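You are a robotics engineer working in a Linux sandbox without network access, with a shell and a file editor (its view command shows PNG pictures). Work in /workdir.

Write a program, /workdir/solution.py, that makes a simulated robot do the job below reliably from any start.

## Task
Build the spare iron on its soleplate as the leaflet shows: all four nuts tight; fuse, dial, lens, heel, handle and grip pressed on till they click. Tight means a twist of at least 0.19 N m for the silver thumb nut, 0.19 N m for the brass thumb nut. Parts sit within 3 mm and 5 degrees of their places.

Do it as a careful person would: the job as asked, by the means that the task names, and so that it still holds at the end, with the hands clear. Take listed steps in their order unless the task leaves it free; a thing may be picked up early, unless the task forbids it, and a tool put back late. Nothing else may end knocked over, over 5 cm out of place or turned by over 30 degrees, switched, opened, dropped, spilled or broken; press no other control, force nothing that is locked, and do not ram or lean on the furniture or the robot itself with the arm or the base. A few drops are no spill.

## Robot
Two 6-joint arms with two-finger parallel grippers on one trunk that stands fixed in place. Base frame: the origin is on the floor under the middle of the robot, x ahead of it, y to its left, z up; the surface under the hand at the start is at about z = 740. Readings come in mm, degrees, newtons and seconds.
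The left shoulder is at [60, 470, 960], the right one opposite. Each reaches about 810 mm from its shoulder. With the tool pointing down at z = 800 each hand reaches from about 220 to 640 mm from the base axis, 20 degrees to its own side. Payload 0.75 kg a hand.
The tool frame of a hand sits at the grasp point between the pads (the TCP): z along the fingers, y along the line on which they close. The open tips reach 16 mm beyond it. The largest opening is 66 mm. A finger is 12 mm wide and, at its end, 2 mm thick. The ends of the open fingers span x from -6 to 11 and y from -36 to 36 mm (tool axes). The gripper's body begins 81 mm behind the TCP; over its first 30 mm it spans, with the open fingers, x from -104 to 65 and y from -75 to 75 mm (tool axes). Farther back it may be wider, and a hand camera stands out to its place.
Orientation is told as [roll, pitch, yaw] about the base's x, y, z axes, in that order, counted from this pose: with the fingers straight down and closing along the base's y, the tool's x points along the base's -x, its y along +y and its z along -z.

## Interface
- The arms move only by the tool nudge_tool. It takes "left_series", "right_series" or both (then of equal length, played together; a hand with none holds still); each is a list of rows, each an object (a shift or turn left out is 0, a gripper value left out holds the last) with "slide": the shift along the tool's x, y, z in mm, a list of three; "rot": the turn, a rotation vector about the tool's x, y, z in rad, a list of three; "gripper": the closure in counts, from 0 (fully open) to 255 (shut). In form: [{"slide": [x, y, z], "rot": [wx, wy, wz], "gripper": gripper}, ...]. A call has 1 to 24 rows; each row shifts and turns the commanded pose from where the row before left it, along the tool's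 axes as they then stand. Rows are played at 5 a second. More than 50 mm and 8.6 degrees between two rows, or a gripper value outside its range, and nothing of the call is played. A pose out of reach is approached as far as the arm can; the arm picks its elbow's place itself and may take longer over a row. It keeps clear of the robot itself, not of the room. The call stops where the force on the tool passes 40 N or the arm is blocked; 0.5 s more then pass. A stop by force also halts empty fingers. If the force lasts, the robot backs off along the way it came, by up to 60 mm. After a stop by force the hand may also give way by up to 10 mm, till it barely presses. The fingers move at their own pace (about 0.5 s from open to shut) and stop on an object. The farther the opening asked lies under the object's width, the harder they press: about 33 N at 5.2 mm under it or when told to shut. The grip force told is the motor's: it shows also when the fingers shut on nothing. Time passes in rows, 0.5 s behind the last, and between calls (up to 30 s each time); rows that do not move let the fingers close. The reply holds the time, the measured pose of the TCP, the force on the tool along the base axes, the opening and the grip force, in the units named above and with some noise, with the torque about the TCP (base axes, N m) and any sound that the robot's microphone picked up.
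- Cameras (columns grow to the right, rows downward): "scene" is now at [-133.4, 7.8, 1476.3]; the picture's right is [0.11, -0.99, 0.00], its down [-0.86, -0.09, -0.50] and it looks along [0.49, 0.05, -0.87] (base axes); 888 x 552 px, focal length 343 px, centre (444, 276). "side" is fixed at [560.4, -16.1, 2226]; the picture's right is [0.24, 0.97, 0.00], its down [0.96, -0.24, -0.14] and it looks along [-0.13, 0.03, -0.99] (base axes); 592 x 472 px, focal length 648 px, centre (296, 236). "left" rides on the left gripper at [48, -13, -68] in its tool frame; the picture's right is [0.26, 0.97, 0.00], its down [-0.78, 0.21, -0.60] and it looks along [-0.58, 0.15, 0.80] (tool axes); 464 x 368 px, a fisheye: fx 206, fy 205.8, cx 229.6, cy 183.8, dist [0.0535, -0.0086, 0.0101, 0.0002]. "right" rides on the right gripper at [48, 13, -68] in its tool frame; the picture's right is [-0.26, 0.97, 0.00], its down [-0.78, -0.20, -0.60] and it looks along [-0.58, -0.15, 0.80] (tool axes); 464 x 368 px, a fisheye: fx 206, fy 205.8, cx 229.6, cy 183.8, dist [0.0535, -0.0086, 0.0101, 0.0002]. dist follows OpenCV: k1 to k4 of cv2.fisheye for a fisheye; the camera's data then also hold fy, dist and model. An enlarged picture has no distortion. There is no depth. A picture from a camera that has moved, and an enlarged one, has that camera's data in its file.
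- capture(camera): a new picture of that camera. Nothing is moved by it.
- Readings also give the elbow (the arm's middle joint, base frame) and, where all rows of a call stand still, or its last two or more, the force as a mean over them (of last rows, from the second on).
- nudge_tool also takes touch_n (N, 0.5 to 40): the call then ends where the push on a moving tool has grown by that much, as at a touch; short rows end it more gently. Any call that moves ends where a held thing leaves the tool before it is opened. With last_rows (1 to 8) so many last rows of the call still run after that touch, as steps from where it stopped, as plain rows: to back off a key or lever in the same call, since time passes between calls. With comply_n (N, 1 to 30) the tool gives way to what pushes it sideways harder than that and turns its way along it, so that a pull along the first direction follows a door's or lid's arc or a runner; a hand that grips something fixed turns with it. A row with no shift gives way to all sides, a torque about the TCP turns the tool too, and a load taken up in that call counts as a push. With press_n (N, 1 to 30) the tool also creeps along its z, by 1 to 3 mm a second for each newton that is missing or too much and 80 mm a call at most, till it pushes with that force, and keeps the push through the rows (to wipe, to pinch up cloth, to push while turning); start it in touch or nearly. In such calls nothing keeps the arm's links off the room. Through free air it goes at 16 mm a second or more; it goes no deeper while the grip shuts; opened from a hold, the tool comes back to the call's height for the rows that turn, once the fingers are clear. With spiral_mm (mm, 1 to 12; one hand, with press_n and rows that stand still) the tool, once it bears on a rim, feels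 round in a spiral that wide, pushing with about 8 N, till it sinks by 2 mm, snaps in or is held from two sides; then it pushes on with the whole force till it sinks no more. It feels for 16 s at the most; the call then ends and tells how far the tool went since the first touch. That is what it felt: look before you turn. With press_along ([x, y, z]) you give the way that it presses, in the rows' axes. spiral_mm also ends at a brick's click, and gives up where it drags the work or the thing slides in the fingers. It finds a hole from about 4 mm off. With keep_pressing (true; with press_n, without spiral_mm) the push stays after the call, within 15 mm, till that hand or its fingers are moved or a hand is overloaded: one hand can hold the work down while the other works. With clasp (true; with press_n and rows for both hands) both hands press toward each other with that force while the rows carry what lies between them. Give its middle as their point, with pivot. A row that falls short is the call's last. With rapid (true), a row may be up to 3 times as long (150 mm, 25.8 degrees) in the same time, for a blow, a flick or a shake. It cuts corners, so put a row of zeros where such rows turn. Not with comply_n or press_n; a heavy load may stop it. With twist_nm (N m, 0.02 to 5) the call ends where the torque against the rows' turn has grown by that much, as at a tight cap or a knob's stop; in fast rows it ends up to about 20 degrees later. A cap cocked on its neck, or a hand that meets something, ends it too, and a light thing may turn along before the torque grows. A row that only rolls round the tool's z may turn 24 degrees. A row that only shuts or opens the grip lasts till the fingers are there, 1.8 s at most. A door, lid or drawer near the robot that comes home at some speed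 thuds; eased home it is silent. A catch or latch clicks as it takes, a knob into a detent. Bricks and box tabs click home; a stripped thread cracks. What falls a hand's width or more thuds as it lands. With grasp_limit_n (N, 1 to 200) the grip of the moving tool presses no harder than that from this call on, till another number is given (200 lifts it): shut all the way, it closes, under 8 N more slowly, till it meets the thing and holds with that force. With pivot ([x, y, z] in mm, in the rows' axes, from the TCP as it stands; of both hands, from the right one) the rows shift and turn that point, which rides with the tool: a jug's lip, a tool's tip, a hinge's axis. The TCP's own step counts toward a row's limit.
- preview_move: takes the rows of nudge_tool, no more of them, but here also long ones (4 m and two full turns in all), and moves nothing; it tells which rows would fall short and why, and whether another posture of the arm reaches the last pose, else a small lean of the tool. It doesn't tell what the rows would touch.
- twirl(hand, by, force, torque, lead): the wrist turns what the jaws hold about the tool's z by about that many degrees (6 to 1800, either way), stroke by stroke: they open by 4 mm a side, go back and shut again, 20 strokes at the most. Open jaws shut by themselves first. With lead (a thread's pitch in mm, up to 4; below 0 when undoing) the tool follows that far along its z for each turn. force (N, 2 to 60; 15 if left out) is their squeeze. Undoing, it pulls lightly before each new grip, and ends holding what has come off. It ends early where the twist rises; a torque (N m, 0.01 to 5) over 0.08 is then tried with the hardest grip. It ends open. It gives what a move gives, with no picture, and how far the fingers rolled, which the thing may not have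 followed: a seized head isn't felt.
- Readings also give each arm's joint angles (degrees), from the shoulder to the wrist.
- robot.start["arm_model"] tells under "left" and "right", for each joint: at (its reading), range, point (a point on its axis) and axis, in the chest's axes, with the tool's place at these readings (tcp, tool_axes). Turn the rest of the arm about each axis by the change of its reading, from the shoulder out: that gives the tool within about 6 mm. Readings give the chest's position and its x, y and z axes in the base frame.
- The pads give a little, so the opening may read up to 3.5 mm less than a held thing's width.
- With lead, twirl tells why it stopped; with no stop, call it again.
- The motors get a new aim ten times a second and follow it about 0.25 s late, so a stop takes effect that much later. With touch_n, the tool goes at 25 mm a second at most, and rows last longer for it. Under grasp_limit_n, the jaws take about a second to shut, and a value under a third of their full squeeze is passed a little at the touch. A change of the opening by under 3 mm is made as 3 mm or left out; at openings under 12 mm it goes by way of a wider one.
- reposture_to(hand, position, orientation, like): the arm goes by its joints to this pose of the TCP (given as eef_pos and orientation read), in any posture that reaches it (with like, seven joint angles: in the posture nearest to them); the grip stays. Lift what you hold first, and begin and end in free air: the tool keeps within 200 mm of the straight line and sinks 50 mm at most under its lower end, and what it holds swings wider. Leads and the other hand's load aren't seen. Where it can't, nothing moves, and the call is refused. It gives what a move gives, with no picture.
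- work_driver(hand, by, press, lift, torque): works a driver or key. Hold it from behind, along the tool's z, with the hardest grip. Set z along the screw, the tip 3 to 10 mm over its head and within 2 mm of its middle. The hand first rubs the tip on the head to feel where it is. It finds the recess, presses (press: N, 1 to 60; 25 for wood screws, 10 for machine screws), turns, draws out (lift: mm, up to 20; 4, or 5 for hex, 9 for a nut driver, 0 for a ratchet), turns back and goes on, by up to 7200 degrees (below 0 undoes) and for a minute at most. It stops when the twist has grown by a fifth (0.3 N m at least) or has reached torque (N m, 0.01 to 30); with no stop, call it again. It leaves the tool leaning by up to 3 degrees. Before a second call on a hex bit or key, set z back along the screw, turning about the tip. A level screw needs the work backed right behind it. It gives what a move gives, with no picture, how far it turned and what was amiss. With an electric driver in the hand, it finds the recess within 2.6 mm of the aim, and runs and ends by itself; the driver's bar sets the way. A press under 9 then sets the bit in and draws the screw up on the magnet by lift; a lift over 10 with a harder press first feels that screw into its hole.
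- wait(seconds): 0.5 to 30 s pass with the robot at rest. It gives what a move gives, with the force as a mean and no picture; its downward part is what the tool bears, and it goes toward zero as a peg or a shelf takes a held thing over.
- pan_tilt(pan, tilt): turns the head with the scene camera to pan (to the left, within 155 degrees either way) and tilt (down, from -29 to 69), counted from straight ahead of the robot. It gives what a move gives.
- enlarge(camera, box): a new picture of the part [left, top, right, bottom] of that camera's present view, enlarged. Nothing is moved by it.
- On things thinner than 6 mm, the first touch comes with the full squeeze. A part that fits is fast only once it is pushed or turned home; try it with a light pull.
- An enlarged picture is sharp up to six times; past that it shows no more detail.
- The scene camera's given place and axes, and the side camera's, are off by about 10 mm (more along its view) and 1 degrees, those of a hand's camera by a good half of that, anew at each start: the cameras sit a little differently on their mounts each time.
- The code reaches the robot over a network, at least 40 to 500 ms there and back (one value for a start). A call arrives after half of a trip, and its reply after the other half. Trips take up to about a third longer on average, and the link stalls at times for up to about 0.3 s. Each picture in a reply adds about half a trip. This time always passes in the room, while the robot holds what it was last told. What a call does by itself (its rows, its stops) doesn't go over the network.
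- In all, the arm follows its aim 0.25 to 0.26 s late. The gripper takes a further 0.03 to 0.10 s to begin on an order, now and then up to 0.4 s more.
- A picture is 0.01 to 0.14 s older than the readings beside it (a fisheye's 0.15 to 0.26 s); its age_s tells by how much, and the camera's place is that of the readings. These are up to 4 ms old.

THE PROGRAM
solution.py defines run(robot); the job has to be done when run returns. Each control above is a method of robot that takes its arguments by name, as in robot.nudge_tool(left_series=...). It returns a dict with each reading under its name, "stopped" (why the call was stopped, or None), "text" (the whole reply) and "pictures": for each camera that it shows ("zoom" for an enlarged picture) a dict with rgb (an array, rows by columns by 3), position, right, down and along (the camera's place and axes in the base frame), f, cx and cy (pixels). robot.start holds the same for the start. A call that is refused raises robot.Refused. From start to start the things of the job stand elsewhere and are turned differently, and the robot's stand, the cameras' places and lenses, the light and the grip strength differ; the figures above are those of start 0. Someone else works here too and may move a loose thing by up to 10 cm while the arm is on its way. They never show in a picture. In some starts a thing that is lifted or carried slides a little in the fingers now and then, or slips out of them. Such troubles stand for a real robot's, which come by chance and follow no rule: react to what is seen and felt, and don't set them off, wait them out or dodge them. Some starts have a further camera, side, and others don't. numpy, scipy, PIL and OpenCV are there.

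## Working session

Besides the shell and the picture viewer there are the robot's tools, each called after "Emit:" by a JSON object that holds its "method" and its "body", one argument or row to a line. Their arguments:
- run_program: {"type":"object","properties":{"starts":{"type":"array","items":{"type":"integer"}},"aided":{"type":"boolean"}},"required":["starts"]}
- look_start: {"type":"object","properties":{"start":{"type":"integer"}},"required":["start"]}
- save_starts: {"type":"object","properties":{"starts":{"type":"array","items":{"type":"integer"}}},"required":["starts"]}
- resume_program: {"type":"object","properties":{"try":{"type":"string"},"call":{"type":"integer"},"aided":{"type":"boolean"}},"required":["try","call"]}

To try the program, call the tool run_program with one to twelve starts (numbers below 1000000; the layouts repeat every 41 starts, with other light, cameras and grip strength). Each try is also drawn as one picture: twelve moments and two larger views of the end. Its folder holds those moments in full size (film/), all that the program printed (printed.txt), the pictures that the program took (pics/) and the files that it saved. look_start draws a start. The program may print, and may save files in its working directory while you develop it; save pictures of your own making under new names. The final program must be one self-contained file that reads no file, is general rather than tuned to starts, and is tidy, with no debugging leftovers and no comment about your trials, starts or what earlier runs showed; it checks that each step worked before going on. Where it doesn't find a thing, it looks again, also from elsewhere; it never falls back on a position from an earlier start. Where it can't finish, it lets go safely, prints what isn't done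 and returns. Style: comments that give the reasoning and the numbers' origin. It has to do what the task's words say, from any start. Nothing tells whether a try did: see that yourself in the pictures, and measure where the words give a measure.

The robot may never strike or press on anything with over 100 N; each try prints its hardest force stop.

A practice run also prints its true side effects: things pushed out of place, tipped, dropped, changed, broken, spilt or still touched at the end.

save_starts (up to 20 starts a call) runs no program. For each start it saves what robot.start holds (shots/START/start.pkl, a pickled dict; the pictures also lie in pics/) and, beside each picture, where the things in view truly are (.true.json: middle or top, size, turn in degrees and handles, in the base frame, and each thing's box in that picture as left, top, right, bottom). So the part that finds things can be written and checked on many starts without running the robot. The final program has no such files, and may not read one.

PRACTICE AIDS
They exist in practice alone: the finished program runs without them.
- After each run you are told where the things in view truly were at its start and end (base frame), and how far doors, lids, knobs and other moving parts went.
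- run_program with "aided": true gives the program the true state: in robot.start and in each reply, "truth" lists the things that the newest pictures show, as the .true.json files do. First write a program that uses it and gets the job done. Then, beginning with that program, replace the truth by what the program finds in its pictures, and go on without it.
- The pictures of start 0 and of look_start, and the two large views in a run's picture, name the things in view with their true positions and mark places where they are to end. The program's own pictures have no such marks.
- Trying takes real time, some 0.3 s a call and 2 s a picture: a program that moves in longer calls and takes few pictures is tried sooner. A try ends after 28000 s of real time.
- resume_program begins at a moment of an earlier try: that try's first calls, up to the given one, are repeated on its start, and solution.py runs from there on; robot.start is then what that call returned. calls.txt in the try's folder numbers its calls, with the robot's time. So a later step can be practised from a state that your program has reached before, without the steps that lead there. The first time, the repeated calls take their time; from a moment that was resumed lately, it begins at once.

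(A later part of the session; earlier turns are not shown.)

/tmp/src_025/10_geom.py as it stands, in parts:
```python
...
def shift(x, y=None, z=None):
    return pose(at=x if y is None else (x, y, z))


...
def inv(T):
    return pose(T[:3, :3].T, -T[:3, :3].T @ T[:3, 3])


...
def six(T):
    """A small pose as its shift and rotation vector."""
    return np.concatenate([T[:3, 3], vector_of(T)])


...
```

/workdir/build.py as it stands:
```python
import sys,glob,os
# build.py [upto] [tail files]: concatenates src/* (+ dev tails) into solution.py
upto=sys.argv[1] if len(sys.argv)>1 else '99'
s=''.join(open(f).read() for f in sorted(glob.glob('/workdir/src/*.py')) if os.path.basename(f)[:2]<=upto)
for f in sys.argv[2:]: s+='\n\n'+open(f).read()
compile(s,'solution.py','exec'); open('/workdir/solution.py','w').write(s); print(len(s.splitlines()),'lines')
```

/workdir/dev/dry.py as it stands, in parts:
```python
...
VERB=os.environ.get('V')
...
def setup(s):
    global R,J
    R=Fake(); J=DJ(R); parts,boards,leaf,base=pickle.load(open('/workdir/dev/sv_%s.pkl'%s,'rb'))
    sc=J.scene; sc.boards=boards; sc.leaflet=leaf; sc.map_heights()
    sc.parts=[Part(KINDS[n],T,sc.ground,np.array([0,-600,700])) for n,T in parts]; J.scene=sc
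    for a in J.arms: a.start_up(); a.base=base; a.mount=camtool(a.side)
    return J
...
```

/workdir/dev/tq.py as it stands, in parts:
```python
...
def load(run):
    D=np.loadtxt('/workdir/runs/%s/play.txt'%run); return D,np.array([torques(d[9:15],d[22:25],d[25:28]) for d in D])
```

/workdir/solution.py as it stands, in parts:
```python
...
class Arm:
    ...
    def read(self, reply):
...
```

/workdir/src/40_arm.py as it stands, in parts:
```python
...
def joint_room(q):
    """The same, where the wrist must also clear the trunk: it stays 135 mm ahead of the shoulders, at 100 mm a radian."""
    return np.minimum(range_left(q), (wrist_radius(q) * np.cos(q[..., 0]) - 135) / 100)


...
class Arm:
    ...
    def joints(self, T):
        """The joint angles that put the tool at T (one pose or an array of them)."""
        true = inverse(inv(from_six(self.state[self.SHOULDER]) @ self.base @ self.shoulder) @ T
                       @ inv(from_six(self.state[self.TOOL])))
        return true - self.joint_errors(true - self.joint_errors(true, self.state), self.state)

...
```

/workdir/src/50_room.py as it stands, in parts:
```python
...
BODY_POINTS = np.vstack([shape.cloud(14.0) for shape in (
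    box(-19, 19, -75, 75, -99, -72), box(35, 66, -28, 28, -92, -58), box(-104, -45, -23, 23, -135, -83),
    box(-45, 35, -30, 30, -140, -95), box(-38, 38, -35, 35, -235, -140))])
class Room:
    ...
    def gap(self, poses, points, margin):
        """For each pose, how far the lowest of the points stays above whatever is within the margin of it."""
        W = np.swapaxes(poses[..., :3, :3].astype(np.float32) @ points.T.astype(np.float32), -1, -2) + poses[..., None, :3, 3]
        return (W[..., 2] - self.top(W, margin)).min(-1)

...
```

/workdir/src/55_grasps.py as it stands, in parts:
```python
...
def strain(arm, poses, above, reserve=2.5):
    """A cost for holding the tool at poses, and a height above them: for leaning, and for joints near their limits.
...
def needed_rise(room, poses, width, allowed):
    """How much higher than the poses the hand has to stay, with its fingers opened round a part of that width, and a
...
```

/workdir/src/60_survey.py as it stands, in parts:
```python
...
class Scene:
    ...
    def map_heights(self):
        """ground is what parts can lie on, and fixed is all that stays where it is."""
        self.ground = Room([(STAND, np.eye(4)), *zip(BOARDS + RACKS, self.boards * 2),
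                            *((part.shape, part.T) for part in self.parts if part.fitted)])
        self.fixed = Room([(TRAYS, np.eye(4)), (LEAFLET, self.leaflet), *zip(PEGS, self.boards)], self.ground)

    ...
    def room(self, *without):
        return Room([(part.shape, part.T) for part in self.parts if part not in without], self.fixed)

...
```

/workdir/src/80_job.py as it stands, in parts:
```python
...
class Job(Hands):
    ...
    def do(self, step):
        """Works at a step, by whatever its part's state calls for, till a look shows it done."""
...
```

```bash
cd /workdir; cat src/50_room.py; cat dev/why.py
```

```text
# ---------------------------------------------------------------------------------------------------------------------
# Keeping clear of things
# ---------------------------------------------------------------------------------------------------------------------

def near_and_far(shape):
    """A finger's points: close-set near its tip, sparse behind."""
    near, far = shape.cloud(2.0), shape.cloud(7.0)
    return near[near[:, 2] > -10], far[far[:, 2] <= -10]


FINGER_POINTS = [near_and_far(shape) for shape in FINGERS]
# The rail, the camera, the housing opposite it, the motor and the wrist, from the task's figures and from pictures.
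BODY_POINTS = np.vstack([shape.cloud(14.0) for shape in (
    box(-19, 19, -75, 75, -99, -72), box(35, 66, -28, 28, -92, -58), box(-104, -45, -23, 23, -135, -83),
    box(-45, 35, -30, 30, -140, -95), box(-38, 38, -35, 35, -235, -140))])


class Room:
    """A map of how high things stand on the table, in cells of 1 mm."""
    LOW, SIZE = np.array([-720, -330]), np.array([1440, 820])

    def __init__(self, items, ground=None):
        if ground is None:
            self.heights = np.full(self.SIZE, -1, np.float32)  # no place to put things, beyond the table's edges
            (left, right), (front, back) = self.cells(np.reshape(TABLE, (2, 2)).T)
            self.heights[left:right, front:back] = 0
        else:
            self.heights = ground.heights.copy()
        for shape, T in items:
            points = apply(T, shape.cloud(1.5 if shape.radius < 150 else 4.0))
            cells = np.array(self.cells(points))
            low, high = cells.min(1), cells.max(1) + 1
            layer = np.full(high - low + 8, -1, np.float32)
            np.maximum.at(layer, tuple(cells - low[:, None] + 4), points[:, 2])
            layer = cv2.morphologyEx(layer, cv2.MORPH_CLOSE, np.ones((3, 3) if shape.radius < 150 else (7, 7), np.uint8))
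            area = self.heights[low[0]:high[0], low[1]:high[1]]
            np.maximum(area, layer[4:-4, 4:-4], out=area)
        self.grown, self.shrunk = {}, {}

    def cells(self, points):
        return tuple(np.clip(np.rint(points[..., k] - self.LOW[k]).astype(np.intp), 0, self.SIZE[k] - 1) for k in (0, 1))

    def top(self, points, margin):
        """The greatest height within so many mm of each point."""
        if margin not in self.grown:
            form = cv2.MORPH_ELLIPSE if margin < 7 else cv2.MORPH_RECT
            self.grown[margin] = cv2.dilate(self.heights, cv2.getStructuringElement(form, (2 * margin + 1,) * 2))
        return self.grown[margin][self.cells(points)]

    def bottom(self, points, margin):
        """The least height within so many mm of each point."""
        if margin not in self.shrunk:
            self.shrunk[margin] = cv2.erode(self.heights, np.ones((2 * margin + 1,) * 2, np.uint8))
        return self.shrunk[margin][self.cells(points)]

    def is_flat(self, points, margin):
        return self.top(points, margin).max() - self.bottom(points, margin).min() < 0.5

    def gap(self, poses, points, margin):
        """For each pose, how far the lowest of the points stays above whatever is within the margin of it."""
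        W = np.swapaxes(poses[..., :3, :3].astype(np.float32) @ points.T.astype(np.float32), -1, -2) + poses[..., None, :3, 3]
        return (W[..., 2] - self.top(W, margin)).min(-1)

    def hand_gap(self, poses, width, margin=2):
        """The same for the hand. Parts behind the fingertips are less well known and get more room."""
        gaps = [self.gap(poses, BODY_POINTS, max(margin, 8)) - 5]
        for (near, far), way in zip(FINGER_POINTS, (1, -1)):
            out = np.array([0, way * width / 2, 0])
            gaps += [self.gap(poses, near + out, margin), self.gap(poses, far + out, max(margin, 3)) - 2]
        return np.min(gaps, 0)


def raised(arm, q, level):
    """The joint angles with the fingertips lifted to a level by the shoulder, an arc that is always within reach."""
    q = q.copy()
    for _ in range(3):
        rise = max(level - apply(arm.tool(q), TIP)[2], 0) / max(wrist_radius(q), 250)
        q[[1, 4]] += -rise, rise * math.cos(q[3])
        q = np.clip(q, *JOINT_RANGE.T)
    return q


def way_to(arm, goal, room, load, opening):
    """Joint angles on the way to a goal, as low as is safe. load holds a carried thing's points (tool's axes)."""
    best = (-np.inf,)
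    for level in (0, 80, 110, 140, 180, 230, 290):
        waypoints = [arm.q, raised(arm, arm.q, level), raised(arm, goal, level), goal]
        poses = arm.tool(arm.timed(waypoints, 60))
        gaps = room.hand_gap(poses, opening, 8)
        if load is not None:
            gaps = np.minimum(gaps, room.gap(poses, load, 8))
        # Near its ends the way may come as close to things as the ends themselves do.
        tips = poses[:, :3, 3]
        wanted = np.minimum.reduce([gaps[end] + 0.4 * np.linalg.norm(tips - tips[end], axis=1) for end in (0, -1)]).clip(max=25)
        spare = (gaps - wanted).min()
        if spare > best[0] + 1:
            best = spare, waypoints
        if spare > -1:
            break
    return best[1]


def travel(arm, goal, room, load=None, opening=None):
    """Goes by the joints to the goal's angles. With a heavy part, the shoulder can't keep up with more than 85 mm a second."""
    speed = 85 if arm.load > 5 else 230
    stopped = arm.follow(arm.timed(way_to(arm, goal, room, load, arm.width if opening is None else opening), speed), opening)
    if stopped and "force" in stopped:
        raise Trouble(f"the arm was stopped on its way ({stopped})")
    if stopped or arm.adrift or abs(arm.q - goal).max() > rad(1.8):
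        arm.regain_command()
        if arm.follow(arm.timed(way_to(arm, goal, room, load, arm.width), 75)):
            raise Trouble("the arm does not get to where it is sent")


def stances(arm, point, distance, leans=(0, 15, 30, 42), above=rad(12)):
    """Tool poses from which the camera sees a point at a distance, just past the fingertips, and their joint angles."""
    sight = apply(arm.mount @ rot_x(above), (0, 0, distance))
    poses = np.array([pointing((0, 0, 0), rad(heading), rad(lean), rad(roll)) for lean in leans
                      for heading in range(0, 360, 15) for roll in ((0, 90, 180, 270) if lean else (0,))])
    poses[:, :3, 3] = point - poses[:, :3, :3] @ sight
    q = arm.joints(poses)
    within = joint_room(q) > 0
    return poses[within], q[within]
# plans only: for each layout and step, say whether there's a route, and why not
src=open('/workdir/dev/dry.py').read().split("if __name__")[0]; exec(src)
for s in sys.argv[1:]:
    J=setup(s); res=[]
    for st in J.steps:
        if os.environ.get('K') and st.name!=os.environ['K']:
            p=[p for p in J.scene.parts if p.kind is st.kind and not p.fitted][0]; p.T=st.home; p.fitted=True; J.scene.ground=Room([(p.shape,p.T)],J.scene.ground); continue
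        parts=[p for p in J.scene.parts if p.kind is st.kind and not p.fitted]; t0=time.time()
        b=Station(st.kind,st.home,J.arms,st.over+14); m0=np.isfinite(b.costs).any(2).sum(); b.check(J.scene.room(*parts),st.drop); m1=np.isfinite(b.costs).any(2).sum()
        rs=[(plan(p,J.arms,J.scene.room(p),[],b),p) for p in parts]; t0=time.time()-t0
        r,p=min(rs,key=lambda x:x[0].cost if x[0] else 1e9); room=J.scene.room(p)
        if r is None:
            a=Station(p.kind,p.T,J.arms,HOVER); n0=np.isfinite(a.costs).any(2).sum(); a.check(room); n1=np.isfinite(a.costs).any(2).sum()
            d=min(np.hypot(*(p.middle()-apply(x.base,x.shoulder[:3,3]))[:2]) for x in J.arms)
            res.append('NO %s at %s d%.0f up %s start %d/%d goal %d/%d'%(p.name,p.middle().round(),d,p.T[2,:3].round(1),n1,n0,m1,m0))
        elif r.cost>float(os.environ.get('C',7)) or skew_between(r.skew,np.eye(4))>1 or t0>6: res.append('%s c%.1f g%d s%.0f %.0fs'%(p.name[:6],r.cost,p.kind.grasps.index(r.grasp),skew_between(r.skew,np.eye(4)),t0))
        p.T=st.home; p.fitted=True; J.scene.ground=Room([(p.shape,p.T)],J.scene.ground)
    if res: print(s,'; '.join(res),flush=True)
```

```bash
cd /workdir; export OMP_NUM_THREADS=1 OPENBLAS_NUM_THREADS=1; K=lens python3 dev/why.py 5; python3 - <<'E'
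import pickle,numpy as np
parts,boards,leaf,base=pickle.load(open('/workdir/dev/sv_5.pkl','rb'))
for n,T in parts: print(n,T[:3,3].round(),T[2,:3].round(2))
E
tail -n +12 /tmp/dry_a.txt; cat src/60_survey.py
```

```text
5 NO lens at [ 454. -101.    7.] d323 up [0. 0. 1.] start 0/40 goal 68/68
skirt [268.  80.   8.] [-0. -0.  1.]
grip [-346. -154.   15.] [-0.04  0.05  1.  ]
heel [418.  89.  56.] [0.01 0.   1.  ]
element [-361.  -77.   14.] [-0.01  0.    1.  ]
insulator [-361.   11.   15.] [-0.01  0.01  1.  ]
handle [ 270. -159.    8.] [-0.   -0.01  1.  ]
hood [267. -56.   8.] [-0.01 -0.    1.  ]
thermostat [-224.   29.    8.] [0.02 0.   1.  ]
fuse [-253.  185.    0.] [ 0.03 -0.    1.  ]
lens [ 454. -101.    0.] [0.03 0.03 1.  ]
brass nut [ 374. -173.    8.] [-0.01 -0.02  1.  ]
brass nut [ 454. -172.    9.] [-0.69 -0.01  0.73]
dial [409. -25.   8.] [-0. -0.  1.]
terminal block [-168.   78.    9.] [-0.12  0.    0.99]
silver nut [-210. -139.    8.] [-0.   -0.02  1.  ]
spacer [-239.  -62.    8.] [ 0.01 -0.    1.  ]
spacer [-194. -201.    8.] [-1.    0.03 -0.01]
pressure plate [-375.  129.   12.] [ 0.05 -0.32  0.95]
silver nut [-347. -207.    0.] [ 0.   -0.02  1.  ]
11 jig [ 530. -111.] 1852s 734 calls cpu 28: elemen x2; insula x2; pressu x2; silver r125/20; silver r180/0; termin c3.9; thermo x2; spacer x2; fuse x2; brass  r140/34; brass  r180/0; heel FAIL(['t1673 TROUBLE heel no hand can get at the heel']); grip c3.5


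# ---------------------------------------------------------------------------------------------------------------------
# Finding the parts
# ---------------------------------------------------------------------------------------------------------------------

def plan_view(views, low, high, scale=1.7):
    """Joins views taken from one place into a picture that looks straight down, at scale pixels to a mm of table."""
    eye = views[0].T[:3, 3]
    xs, ys = np.arange(low[0], high[0], 1 / scale), np.arange(high[1], low[1], -1 / scale)
    rgb, seen = np.zeros((len(ys), len(xs), 3), np.uint8), np.zeros((len(ys), len(xs)), bool)
    for top in range(0, len(ys), 100):
        X, Y = np.meshgrid(xs, ys[top:top + 100])
        # The views differ only in what they crop and enlarge. They fade out toward their borders, hiding the seams.
        P = apply(inv(views[0].T), np.dstack([X, Y, 0 * X]))
        total, weights = 0, 1e-6
        for view in views:
            p = view.pixels(P).astype(np.float32)
            fade = np.clip(np.minimum(p, view.size - 1 - p).min(2, keepdims=True) / 40, 0, 1)
            total, weights = total + fade * cv2.remap(view.rgb, p, None, cv2.INTER_CUBIC), weights + fade
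        rgb[top:top + 100], seen[top:top + 100] = np.rint(total / weights), weights[..., 0] > 0.1
    joined = View({"rgb": rgb, "position": eye, "right": (1, 0, 0), "down": (0, -1, 0), "along": (0, 0, -1), "f": scale * eye[2],
                   "cx": (eye[0] - xs[0]) * scale + 0.5, "cy": (ys[0] - eye[1]) * scale + 0.5}, views[0].gains)
    joined.seen = seen
    return joined


def spot_evidence(views, kind, T, screens):
    """Adds up how much darker than their surroundings a part's spots are. Each that is not counts against."""
    evidence = 0.0
    for view, (spot, radius) in itertools.product(views, kind.spots):
        S = T @ spot
        if S[:3, 2] @ unit(view.T[:3, 3] - S[:3, 3]) > 0.2 and not screened(view, apply(inv(view.T), [S[:3, 3]]), screens)[0]:
            inner, outer = (view.colours(view.project(apply(S, ring(circle(r, n=12), 0)))[None])[0]
                            for r in (0.55 * radius, 1.3 * radius + 1))
            inner, outer = np.percentile(inner, 25, axis=0), np.median(outer, 0)  # light may fall into one side of a hole
            evidence += np.clip(((outer - inner) / (outer + 15)).max(), 0, 0.4) / 0.2 - 1
    return evidence


def tell_apart(views, kind, found, screens, loyalty=0.0):
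    """Chooses by the part's spots between a fitted pose and its doubles. Where no spot shows, loyalty speaks for the
    pose as it was, and after that most parts stand upright."""
    fits = []
    for double in sorted(kind.doubles, key=lambda D: -spot_evidence(views, kind, found.T @ D, screens))[:4]:
        other = fit(views, kind.shape, found.T @ double, doubt(1.5, 3), screens, (4, 3))
        other.evidence = spot_evidence(views, kind, other.T, screens)
        liking = 0.5 * (other.T[2, 2] > 0.7) + loyalty * np.allclose(double, np.eye(4))
        fits.append((0.3 * other.merit + other.evidence + liking, other))
    return max(fits, key=lambda pair: pair[0])[1] if fits else found


class Part:
    """A part at pose T, as seen from a place. Near an edge of the ground it may be tilted, and higher or lower along
    the line of sight."""

    def __init__(self, kind, T, ground, eye):
        self.kind, self.name, self.shape, self.T = kind, kind.name, kind.shape, T
        self.doubt = doubt((2.5, 2.5, 0.7), (2, 2, 6))
        if not ground.is_flat(self.points(), 8):
            sight = np.append(4 * unit(eye - self.middle()), np.zeros(3))
            self.doubt = doubt((2.5, 2.5, 1), 7) + np.outer(sight, sight)
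        self.fitted = False  # whether it is on its guides
        self.examined = False  # whether a hand's camera has seen it
        self.studied = False  # whether it is known on which side its holes are

    def points(self):
        return apply(self.T, self.shape.points)

    def middle(self):
        return apply(self.T, self.shape.middle)


class Trial:
    """Fits parts to a view without knowing how they lie."""
    SURE, LIKELY = 0.55, 0.36  # shares of a part's edges; chance fits reach about 0.3

    def __init__(self, view, scene, screens):
        self.view, self.scene, self.screens = view, scene, list(screens)

    def seated(self, shape, T):
        """Slides a pose along the line of sight to the lowest place at which the part does not sink into the ground."""
        points, ground = apply(T, shape.cloud(shape.radius // 12 + 2)), self.scene.ground
        ray = apply(T, shape.middle) - self.view.T[:3, 3]
        rise = -points[:, 2].min()
        for _ in range(24):
            moved = points + ray * rise / ray[2]
            sunk = (ground.bottom(moved, 2) - moved[:, 2]).max()
            if sunk < 0.3:
                break
            rise += min(sunk, 4)
        return shift(ray * rise / ray[2]) @ T

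    def poses_at(self, kind, at, tilt):
        """Poses worth trying at a point: each way to lie at each heading, or upright and tilted to eight sides."""
        shape = kind.shape
        leans = [turn(rad(angle) * np.array([math.cos(a), math.sin(a), 0])) for a in np.arange(8) * math.pi / 4
                 for angle in ((14,) if shape.radius > 25 else (20, 38))] if tilt else [np.eye(4)]
        for rest in kind.rests[:1] if tilt else kind.rests:
            spun = (kind.round or len(kind.doubles) > 4) and abs(rest[2, 2]) > 0.99
            stride = (10 if shape.radius > 40 else 15) * (2 if tilt else 1)
            for heading, lean in itertools.product([0] if spun else range(0, 360, stride), leans):
                yield self.seated(shape, shift(at) @ lean @ rot_z(rad(heading)) @ pose(rest[:3, :3]) @ shift(-shape.middle))
        post = self.scene.boards[1] @ shift(HEEL_POST)
        if kind.name == "heel" and angle_between(post[:3, 3] - self.view.T[:3, 3], at - self.view.T[:3, 3]) < 60 / self.distance(at):
            yield from (post @ rot_z(rad(heading)) for heading in range(0, 360, 10))

    def distance(self, at):
        return np.linalg.norm(at - self.view.T[:3, 3])

    def best_of(self, shape, poses):
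        """Slides each pose's outline over the view, and fits the eight that lie best."""
        view, tried = self.view, []
        for T in poses:
            edges, middle = Edges(view, shape, T, self.screens[:1], 140), apply(T, shape.middle)
            per_mm = view.f[0] / (middle - view.T[:3, 3]).dot(view.T[:3, 2])
            large = shape.radius * per_mm > 60
            if len(edges) > 15:
                for score, slid in edges.best_shifts((0.6 * shape.radius + 6) * per_mm, *((3.0, 2) if large else (1.5, 1)), keep=2):
                    tried.append((score, large, shift(view.on_level(view.project(middle) + slid, middle[2]) - middle) @ T))
        fits = [fit([view], shape, T, doubt((4, 4, 1), 8), self.screens, (9, 5, 3) if large else (4, 3))
                for _, large, T in sorted(tried, key=lambda entry: -entry[0])[:8]]
        for found in fits:
            found.merit += 0.4 * (found.T[2, 2] > 0.7)  # most parts stand upright
        return max(fits, key=lambda candidate: candidate.merit, default=Fit(np.eye(4)))

    def try_at(self, kind, at, thorough=False):
        """The best fit of a kind of part near a point. A small part on uneven ground is also tried tilted."""
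        view, shape = self.view, kind.shape
        best = self.best_of(shape, self.poses_at(kind, at, False))
        uneven = not self.scene.ground.is_flat(apply(best.T, shape.points), 3)
        if uneven and (thorough or best.support > self.LIKELY and shape.radius < 25):
            best = max(best, self.best_of(shape, self.poses_at(kind, at, True)), key=lambda candidate: candidate.merit)
        if best.support > self.LIKELY and shape.radius > 40:  # it may have locked onto the wrong edge of a thin wall
            found = locate([view], shape, self.seated(shape, best.T), doubt((2, 2, 1), 2), self.screens, 3, 0.8)
            best = max(best, found, key=lambda candidate: candidate.support)
        return tell_apart([view], kind, best, self.screens) if best.support > self.LIKELY else best


class Search(Trial):
    """Looks for parts in a plan view: their outlines are tried where their paint stands out from the ground."""
    SHRINK = 2

    def __init__(self, view, scene, blinds=()):
        super().__init__(view, scene, [*blinds, *scene.screens()])
        self.per_mm = view.f[0] / view.T[2, 3] / self.SHRINK
        self.colours = np.ascontiguousarray(view.smooth[::self.SHRINK, ::self.SHRINK])
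        top, jig, wood, self.taken = np.zeros((4, *self.colours.shape[:2]), np.float32)
        self.cover(top, box(*TABLE, -1, 0), np.eye(4), 1, 0)
        top = cv2.erode(top * view.seen[::self.SHRINK, ::self.SHRINK], np.ones((7, 7)))
        self.cover(jig, STAND, np.eye(4), 1)
        for shape, T in zip(BOARDS + RACKS, scene.boards * 2):
            self.cover(wood, shape, T, 1, 0)
        for shape, T in [(LEAFLET, scene.leaflet), *((part.shape, part.T) for part in scene.parts), *blinds]:
            self.cover(self.taken, shape, T, 1, 8 if shape is LEAFLET else 2)
        # The edges of the furniture and of known parts must not speak for another part.
        view.novel = cv2.erode(view.seen.astype(np.float32), np.ones((9, 9)))
        view.novel *= cv2.resize(1 - 0.8 * cv2.erode(self.taken, np.ones((5, 5))), view.size.tolist())
        for shape, T in (*zip(BOARDS + RACKS + PEGS, scene.boards * 3), (STAND, np.eye(4)), (box(*TABLE, -25, 0), np.eye(4))):
            for p in Edges(view, shape, T, count=3000).p:
                cv2.circle(view.novel, np.rint(p).astype(int), 3, 0.3, -1)
        # On a board, whatever is not wood stands out. On the bare table it takes a tint, a lighter grey, or sharp
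        # edges that run in several directions, unlike those of a shadow.
        grey, tint = self.colours.mean(2), np.linalg.norm(chroma(self.colours), axis=2)
        bare = top * (1 - jig) * (1 - wood) * (1 - self.taken) * (tint < 0.06) + 1e-4
        size = (int(45 * self.per_mm),) * 2
        lighter = grey * cv2.blur(bare, size) / cv2.blur((grey + 1) * bare, size) - 1
        self.odd = np.maximum.reduce([tint / 0.05 - 1, lighter / 0.08 - 1, self.corners(grey)]).clip(0, 1)
        self.odd = np.where(wood > 0, 1 - self.like(WOOD, 0.5), self.odd) * top * (1 - 0.6 * jig) * (1 - self.taken)

    def corners(self, grey):
        """From 0 to 0.7, how strongly edges that stand out from the picture's grain run in several directions."""
        detail = np.log(grey + 20) - np.log(cv2.GaussianBlur(grey, (0, 0), 1.5) + 20)
        gx, gy = (cv2.Sobel(detail, cv2.CV_32F, dx, 1 - dx, scale=0.125) for dx in (1, 0))
        power = gx * gx + gy * gy + 1e-12
        grain = cv2.medianBlur((np.sqrt(power) * 5000).clip(0, 255).astype(np.uint8), 51) / np.float32(5000)
        strength = (np.sqrt(power) / (0.003 + 2.5 * grain) - 1).clip(0, 1)
        strength *= (self.view.novel[::self.SHRINK, ::self.SHRINK] == 1) * (1 - self.taken)
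        whole, c, s = (cv2.GaussianBlur(strength * a, (0, 0), 5 * self.per_mm)
                       for a in (1, (gx * gx - gy * gy) / power, 2 * gx * gy / power))
        return np.minimum(4 * (whole - np.hypot(c, s)), 0.7)

    def like(self, paint, strict):
        return likeness(self.colours, (np.array(paint) * (1, 1, strict, 1, 1)).astype(np.float32))

    def cover(self, image, shape, T, value, grow=2):
        """Fills a shape's silhouette, and so many pixels round it, in one of the shrunk images."""
        corners = np.rint(self.view.project(apply(T, shape.triangles)) / self.SHRINK).clip(-3e4, 3e4).astype(np.int32)
        for triangle in corners:
            cv2.fillConvexPoly(image, triangle, value)
        cv2.polylines(image, list(corners), True, value, 2 * grow + 1)

    def leads(self, kind, count):
        """Points at which a part of this kind may lie, the likeliest first."""
        paint = kind.shape.paints[0]
        like = self.like(paint, 0.4 if paint[2] < 0.2 else 0.7) * self.odd
        radius = kind.shape.radius * self.per_mm
        score = cv2.GaussianBlur(like, (0, 0), 0.4 * radius) - 0.5 * cv2.blur(like, (int(4 * radius),) * 2)
        for _ in range(count):
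            y, x = np.unravel_index(score.argmax(), score.shape)
            if score[y, x] < 0.03:
                return
            yield self.view.on_level(np.array([x, y], float) * self.SHRINK, 15)
            cv2.circle(score, (int(x), int(y)), int(min(radius + 9 * self.per_mm, 40 * self.per_mm)), -1, -1)

    def filling(self, kind, T):
        """How much of a part's silhouette stands out from the ground, and is not taken by another part."""
        x, y = np.rint(self.view.project(apply(T, kind.shape.cloud(4.0))) / self.SHRINK).astype(int).T
        return self.odd[y.clip(0, len(self.odd) - 1), x.clip(0, self.odd.shape[1] - 1)].mean()

    def accept(self, kind, found):
        part = Part(kind, self.seated(kind.shape, found.T), self.scene.ground, self.view.T[:3, 3])
        part.found = found; part.fill = self.filling(kind, found.T)  # DEV
        self.scene.parts.append(part)
        self.screens.append((part.shape, part.T))
        self.cover(self.odd, part.shape, part.T, 0)

    def find(self, kinds):
        """Looks for a part of each of the kinds, and returns the kinds of those that it did not find.

        Plain cases are settled first, beginning with large and colourful parts, for bits of which the others could be
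        taken. That leaves fewer leads for the rest, which are then tried tilted too, and of those the best fits win.
        """
        left, fits = sorted(kinds, key=lambda kind: (kind.shape.paints[0, 2] < 0.2, -kind.shape.radius)), []
        for thorough in (False, True):
            for kind in dict.fromkeys(left):
                for at in self.leads(kind, 4 + left.count(kind)):
                    found = self.try_at(kind, at, thorough)
                    if found.support > self.SURE and self.filling(kind, found.T) > 0.3:
                        self.accept(kind, found)
                        left.remove(kind)
                        if kind not in left:
                            break
                    elif found.support > self.LIKELY and not self.scene.refuted(kind, found.T):
                        fits.append((kind, found))
        for kind, found in sorted(fits, key=lambda pair: -pair[1].support * min(self.filling(pair[0], pair[1].T), 0.5)):
            if kind in left and self.filling(kind, found.T) > 0.15:
                self.accept(kind, found)
                left.remove(kind)
        return left


class Scene:
    """What stands where on the table."""
    WHOLE = np.array([-610, -240]), np.array([610, 390])

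    def __init__(self, head):
        self.head, self.parts, self.forgotten = head, [], []
        self.boards = [np.eye(4), np.eye(4)]
        self.bench = self.leaflet = self.ground = self.fixed = None
        self.stand = STAND  # the jig with the soleplate, and the large parts that hide them once they are on

    def survey(self, kinds):
        """Brings the map up to date, and looks for one more part of each of the kinds. Returns those not found."""
        view, boards, eye = self.overview(*self.WHOLE), self.boards, self.head.wide.T
        self.place_furniture(view)
        unsure = []
        for part in self.loose():
            side = int(part.middle()[0] > 0)
            moves = self.boards[side] @ inv(boards[side]), self.head.wide.T @ inv(eye)  # with its board, or with the table
            supports = [fit([view], part.shape, move @ part.T, doubt(1, 2), self.screens(part), (4, 3)).support for move in moves]
            part.T = moves[np.argmax(supports)] @ part.T
            unsure += [part] * (max(supports) < 0.45)
        self.parts = [part for part in self.parts if part not in unsure]
        left = Search(view, self).find([*kinds, *(part.kind for part in unsure)])
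        note("survey", "", [part.name for part in unsure], [kind.name for kind in left], *(six(T)[:2] for T in self.boards))
        for part in unsure:  # a part that can't be made out is taken to be where it was, till a hand has a look
            if part.kind in left:
                left.remove(part.kind)
                self.parts.append(part)
        return left

    def place_furniture(self, view):
        """The jig and the boards are loose. Each is fitted to the picture, and then the camera to all of them."""
        for _ in range(3):
            jig, *boards = (locate([view], shape, T, doubt((8, 8, 0.01), (0.001, 0.001, 2)), self.screens(), 6, 0.6).T
                            for shape, T in zip((STAND, *BOARDS), (np.eye(4), *self.boards)))
            self.boards = [inv(jig) @ T for T in boards]
            self.bench = sum((shape.moved(T) for shape, T in zip(BOARDS, self.boards)), STAND)
            found = fit([view], self.bench, jig, doubt(4, 0.4), self.screens(), count=1500)
            view.T, self.head.wide.T = inv(found.T) @ view.T, inv(found.T) @ self.head.wide.T
        leaflets = [shift(0, 182, 0) @ rot_z(rad(heading)) for heading in range(-9, 10, 3)]
        for stray in ((30, 12, 0.1), (2, 2, 0.1)):  # its printed frame, 8 mm inside its edge, can be taken for that edge
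            self.leaflet = max((locate([self.head.wide, view], LEAFLET, T, doubt(stray, (0.1, 0.1, 2)), tries=1, enough=0.6)
                                for T in leaflets), key=lambda candidate: candidate.support).T
            leaflets = [self.leaflet @ shift(x, y, 0) for x in (-8, 0, 8) for y in (-5, 0, 5)]
        self.map_heights()

    def map_heights(self):
        """ground is what parts can lie on, and fixed is all that stays where it is."""
        self.ground = Room([(STAND, np.eye(4)), *zip(BOARDS + RACKS, self.boards * 2),
                            *((part.shape, part.T) for part in self.parts if part.fitted)])
        self.fixed = Room([(TRAYS, np.eye(4)), (LEAFLET, self.leaflet), *zip(PEGS, self.boards)], self.ground)

    def overview(self, low, high):
        """A plan view of a part of the table, from enlarged tiles of the head camera's picture."""
        wide, width = self.head.wide, 160  # 5.5 times enlarged
        grid = np.dstack(np.meshgrid(*np.linspace(low, high, 40).T, [0])).reshape(-1, 3)
        p = np.clip(wide.project(grid), 0, wide.size)
        tile = wide.size * width / wide.size[0]
        tiles = []
        for y in spread_over(p[:, 1], tile[1]):
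            row = p[abs(p[:, 1] - y) < tile[1] / 2 + 3]
            tiles += [self.head.enlarge(np.array([x, y]), width) for x in spread_over(row[:, 0], tile[0])]
        return plan_view(tiles, low, high)

    def loose(self):
        return [part for part in self.parts if not part.fitted]

    def forget(self, part):
        self.parts.remove(part)
        self.forgotten.append(part)

    def refuted(self, kind, T):
        """Whether such a part has already been sought there in vain."""
        return any(part.kind is kind and np.linalg.norm(part.middle() - apply(T, kind.shape.middle)) < 6 for part in self.forgotten)

    def room(self, *without):
        return Room([(part.shape, part.T) for part in self.parts if part not in without], self.fixed)

    def screens(self, without=None):
        return [(part.shape, part.T) for part in self.parts if part is not without] + list(zip(RACKS, self.boards))


def spread_over(values, width, overlap=6):
    """The middles of as few overlapping stretches of that width as cover the values."""
    low, high = values.min(), values.max()
    count = math.ceil((high - low - overlap) / (width - overlap))
    return np.linspace(low + width / 2, high - width / 2, count) if count > 1 else [(low + high) / 2]
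```

```bash
cd /workdir; export OMP_NUM_THREADS=1 OPENBLAS_NUM_THREADS=1; cat > dev/plans.py <<'E'
E,I,P,S,B,T,SP,F,SK,H,BR,HE,L,D,HA,G='element','insulator','pressure plate','silver nut','terminal block','thermostat','spacer','fuse','skirt','hood','brass nut','heel','lens','dial','handle','grip'
LIMIT=1550
LATE=[E,I,P,B,T,F,SK,H,HE,L,D,HA,G]; NUTS=[E,I,P,S,S,SP,SP,SK,H,BR,BR]
PLANS={None:LATE,2:NUTS,35:NUTS,21:NUTS}
E
python3 build.py 99 dev/common.py dev/note.py dev/plans.py dev/e15.py; python3 -c "import ast;ast.parse(open('solution.py').read())"; wc solution.py; sleep 420; tail -n +13 /tmp/dry_a.txt
```

```text
2788 lines
  2788  19174 153216 solution.py
12 jig [480.  39.] 1661s 664 calls cpu 16: pressu c2.6; silver l180/0; silver l125/20; brass  l180/0; brass  r125/34; heel x2
13 jig [480.  39.] 1659s 667 calls cpu 16: silver l180/0; silver l125/20; brass  l180/0; brass  r125/34; heel x2 c2.6
14 jig [530. -11.] 1820s 718 calls cpu 16: pressu x2 c6.6; silver l115/27; silver r125/34; thermo c4.0; brass  l125/34; brass  r125/34; heel x2 c2.6
15 jig [530.  89.] 1893s 774 calls cpu 21: silver l180/0; silver l120/20; skirt x2; hood x2; brass  x2 l180/0; brass  l130/27; heel x2; dial x2; handle x2
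16 jig [480.  39.] 1688s 669 calls cpu 15: silver l180/0; silver l125/20; brass  l180/0; brass  r125/34; heel x2
17 jig [480.  89.] 1736s 696 calls cpu 15: silver l180/0; silver l180/0; skirt x2; hood x2; brass  l180/0; brass  l180/0; heel x2
18 jig [530.  39.] 1930s 793 calls cpu 16: pressu x2 c2.6; silver l155/20; silver l65/27; skirt x2; hood x2; brass  l150/20; brass  r90/34; heel x2; handle c2.2
19 jig [480. -61.] 1775s 697 calls cpu 16: pressu x2; silver l120/34; silver r180/0; brass  r135/27; brass  r180/0; heel x2 c2.3
20 jig [530.  39.] 1932s 792 calls cpu 17: pressu c3.9; silver l155/20; silver l65/27; skirt x2; hood x2; brass  l150/20; brass  r90/34; heel x2; handle x2
21 jig [530. -11.] 1811s 713 calls cpu 16: pressu x2 c6.6; silver l115/27; silver r125/34; brass  l125/34; brass  r125/34; heel x2 c2.6
22 jig [530. -11.] 1904s 745 calls cpu 17: pressu x2 c6.7; silver l115/27; silver r125/34; brass  l125/34; brass  r125/34; heel x2; lens x2
23 jig [530.  39.] 1880s 756 calls cpu 14: pressu c5.2; silver l155/20; silver l65/27; skirt x2; hood c3.0; brass  l150/20; brass  r90/34; heel x2; handle c2.2
24 jig [530. -11.] 1876s 740 calls cpu 16: pressu c6.5; silver l115/27; silver r125/34; termin x2; brass  l125/34; brass  r125/34; heel x2 c2.9; lens x2
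25 jig [530. -11.] 1861s 726 calls cpu 15: pressu x2 c7.1; silver l115/27; silver r125/34; brass  l125/34; brass  r125/34; heel x2 c2.6
26 jig [530. -11.] 1903s 757 calls cpu 17: pressu x2 c6.8; silver l115/27; silver r125/34; termin x2; skirt x2; brass  l125/34; brass  r125/34; heel x2 c2.5
27 jig [480. 139.] 1713s 706 calls cpu 20: pressu c2.7; silver l180/0; silver l180/0; skirt x2; brass  x2 l180/0; brass  l180/0; heel x2; lens c3.1; dial x2
28 jig [530. -11.] 1808s 703 calls cpu 14: pressu c6.2; silver l115/27; silver r125/34; brass  l125/34; brass  r125/34; heel x2 c2.5
29 jig [480. -11.] 1822s 713 calls cpu 18: pressu x2; silver l160/20; silver r160/10; brass  l155/20; brass  r160/20; heel x2; lens x2
30 jig [479.  93.] 1898s 811 calls cpu 24: silver l180/0; silver l180/0; termin x2; skirt x2; hood x2; brass  l180/0; brass  l180/0; heel x7 TROUBLE heel the heel is not held so that it can be put on TROUBLE heel the heel is not held so that it can be put on; handle c2.8
31 jig [480.  39.] 1724s 688 calls cpu 15: pressu x2; silver l180/0; silver l125/20; brass  l180/0; brass  r125/34; heel x2 c2.4; lens c3.5
32 jig [480. 139.] 1671s 691 calls cpu 17: silver l180/0; silver l180/0; skirt x2; brass  x2 l180/0; brass  l180/0; heel x2; lens c6.0; dial c2.6
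33 jig [530. -11.] 1879s 734 calls cpu 18: pressu c7.0; silver l125/35; silver r125/34; fuse x2; brass  l125/34; brass  r125/34; heel x2 c2.6; lens x2
34 jig [480.  39.] 1670s 667 calls cpu 16: silver l180/0; silver l125/20; brass  l180/0; brass  r125/34; heel x2
35 jig [580.  89.] 1960s 803 calls cpu 21: pressu c4.6; silver l145/27; silver l70/27; skirt x2; hood x2; brass  x2 l145/27; brass  l100/35; heel x2; dial x2; handle c3.2
36 jig [480. -11.] 1694s 669 calls cpu 16: pressu c2.4; silver l160/20; silver r160/10; brass  l155/20; brass  r160/20; heel x2
37 jig [530. -11.] 1905s 744 calls cpu 21: pressu x2 c6.6; silver l115/27; silver r125/34; termin x2; fuse c4.1; brass  l125/34; brass  r125/34; heel x2 c2.9
```

```bash
cd /workdir; export OMP_NUM_THREADS=1 OPENBLAS_NUM_THREADS=1; V=1 python3 dev/dry.py 30 | grep -n heel | cut -c1-170 | head -50; tail -n 2 /tmp/dry_a.txt
```

```text
161:t1481 route heel 6.4 1 0 [ -61. -165.   27.]
162:t1503 grasp heel -0.5 [-0. -0. -1.] 58.0 [-4. 50. 77. 59. 71. 57.]
163:t1505 width heel 36 36
170:t1529 route heel 2.1 0 6 False
171:t1552 grasp heel -0.5 [-0. -0. -1.] 58.0 [ -68.   58.   69.   33.  100. -148.]
172:t1553 width heel 36 36
175:t1555 TROUBLE heel the heel is not held so that it can be put on
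176:t1568 route heel 3.6 0 6 False
177:t1580 grasp heel -0.5 [-0. -0. -1.] 58.0 [ -73.   51.   85.   44.   86. -145.]
178:t1581 width heel 36 36
181:t1583 TROUBLE heel the heel is not held so that it can be put on
182:t1595 route heel 5.1 0 6 False
183:t1607 grasp heel -0.5 [-0. -0. -1.] 58.0 [ -73.   51.   85.   44.   86. -145.]
184:t1609 width heel 36 36
187:t1610 TROUBLE heel the heel is not held so that it can be put on
188:t1622 route heel 6.6 0 6 False
189:t1635 grasp heel -0.5 [-0. -0. -1.] 58.0 [ -73.   51.   85.   44.   86. -145.]
190:t1636 width heel 36 36
193:t1638 TROUBLE heel the heel is not held so that it can be put on
194:t1650 route heel 7.8 0 0 [-519. -110.   27.]
195:t1663 grasp heel -0.5 [-0. -0. -1.] 58.0 [ -67.   39.   95.   33.   68. -137.]
196:t1664 width heel 36 36
199:t1685 route heel 2.0 0 6 False
200:t1698 grasp heel -0.5 [ 0. -0. -1.] 58.0 [ 47.  46.  97. -35.  85. 155.]
201:t1700 width heel 36 36
204:t1721 entry heel 5.7 9.0 [0. 0. 6.] 0.0
205:t1723 seat heel -0.3 0.0 [ 0.  0. -0.]
206:t1730 check heel 0.0 0.0 0.0 True
240:30 jig [479.  93.] 1898s 811 calls cpu 25: silver l180/0; silver l180/0; termin x2; skirt x2; hood x2; brass  l180/0; brass  l180/0; heel x7 TROUBLE heel the heel is 
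38 jig [480. -62.] 1753s 683 calls cpu 15: pressu x2; silver l120/34; silver r180/0; brass  r135/27; brass  r180/0; lens c2.5
39 jig [530. -11.] 1934s 762 calls cpu 20: pressu x2 c6.6; silver l115/27; silver r125/34; termin x2; brass  l125/34; brass  r125/34; heel x2 c2.9; lens x2
```

```bash
cd /workdir; export OMP_NUM_THREADS=1 OPENBLAS_NUM_THREADS=1; cat > /tmp/dbg.py <<'E'
src=open('/workdir/dev/dry.py').read().split("if __name__")[0]; exec(src)
J=setup(30)
for st in J.steps[:14]:
    p=[p for p in J.scene.parts if p.kind is st.kind and not p.fitted][0]; p.T=st.home; p.fitted=True
J.scene.map_heights(); st=J.steps[14]; J.step=st; VERB=1
_bt=J.best_twin
def bt(T,above,drop,ahead=()):
    arm=J.active; poses=T@J.held.kind.twins@inv(J.in_hand)
    print('bt',needed_rise(J.scene.room(J.held),poses,J.grasp.width,drop),strain(arm,poses,above,0),np.degrees(arm.joints(poses)).round(),np.degrees(joint_room(arm.joints(poses))),np.degrees(joint_room(arm.joints(shift(0,0,above)@poses))), six(J.in_hand@J.grasp.T))
    P=T@J.held.kind.twins@J.grasp.T; r=J.scene.room(J.held)
    print('  planned',needed_rise(r,P,J.grasp.width,drop),r.gap(poses,BODY_POINTS,8),r.gap(P,BODY_POINTS,8))
    return _bt(T,above,drop,ahead)
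J.best_twin=bt
try: J.do(st)
except Exception as e: print(e)
E
python3 /tmp/dbg.py | cut -c1-220 | head -30
```

```text
t3 route heel 6.4 1 0 [ -61. -165.   27.]
t21 grasp heel -0.5 [-0. -0. -1.] 58.0 [-4. 50. 77. 59. 71. 57.]
t22 width heel 36 36
t23 draw  3 [-0. -0.  3.]
t24 draw  6 [-0. -0.  6.]
t25 draw  9 [-0. -0.  9.]
t26 draw  12 [-0. -0. 12.]
t28 hoist0  [0. 0. 0.]
t28 hoist  0.0 [0. 0. 0.] 507.2 525.9 None
bt (array([0.]), array([0.])) [0.36] [[67. 53. 66.  6. 26. -9.]] [15.96] [20.63] [-6.45  0.01  4.65  0.    0.    0.01]
  planned (array([0.]), array([0.])) [50.75] [50.79]
t47 route heel 2.1 0 6 False
t69 grasp heel -0.5 [-0. -0. -1.] 58.0 [ -68.   58.   69.   33.  100. -148.]
t71 width heel 36 36
t72 hoist0  [-0. -0. -0.]
t72 hoist  0.0 [-0. -0. -0.] 526.8 416.4 None
bt (array([0.]), array([0.])) [inf] [[-45.  65.  31.  24. 108.  46.]] [3.35] [-2.62] [ 5.69 -0.07  5.02 -0.   -0.01  0.  ]
  planned (array([0.]), array([0.])) [24.89] [24.85]
t72 TROUBLE heel the heel is not held so that it can be put on
bt (array([0.]), array([0.])) [inf] [[ -77.   43.  102.   56.   72. -144.]] [-21.36] [-21.36] [ 5.69 -0.07  5.02 -0.   -0.01  0.  ]
  planned (array([0.]), array([0.])) [22.73] [14.49]
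bt (array([0.]), array([0.])) [inf] [[ -78.   37.  117.   74.   59. -149.]] [-34.] [-34.] [ 5.69 -0.07  5.02 -0.   -0.01  0.  ]
  planned (array([0.]), array([0.])) [23.41] [15.49]
bt (array([0.]), array([0.])) [2.05] [[ -73.   50.   85.   43.   86. -144.]] [1.99] [1.99] [ 5.69 -0.07  5.02 -0.   -0.01  0.  ]
  planned (array([0.]), array([0.])) [22.73] [14.49]
t85 route heel 3.6 0 6 False
t97 grasp heel -0.5 [-0. -0. -1.] 58.0 [ -73.   51.   85.   44.   86. -145.]
t99 width heel 36 36
t100 hoist0  [-0. -0. -0.]
t100 hoist  0.0 [-0. -0. -0.] 479.8 411.4 None
```

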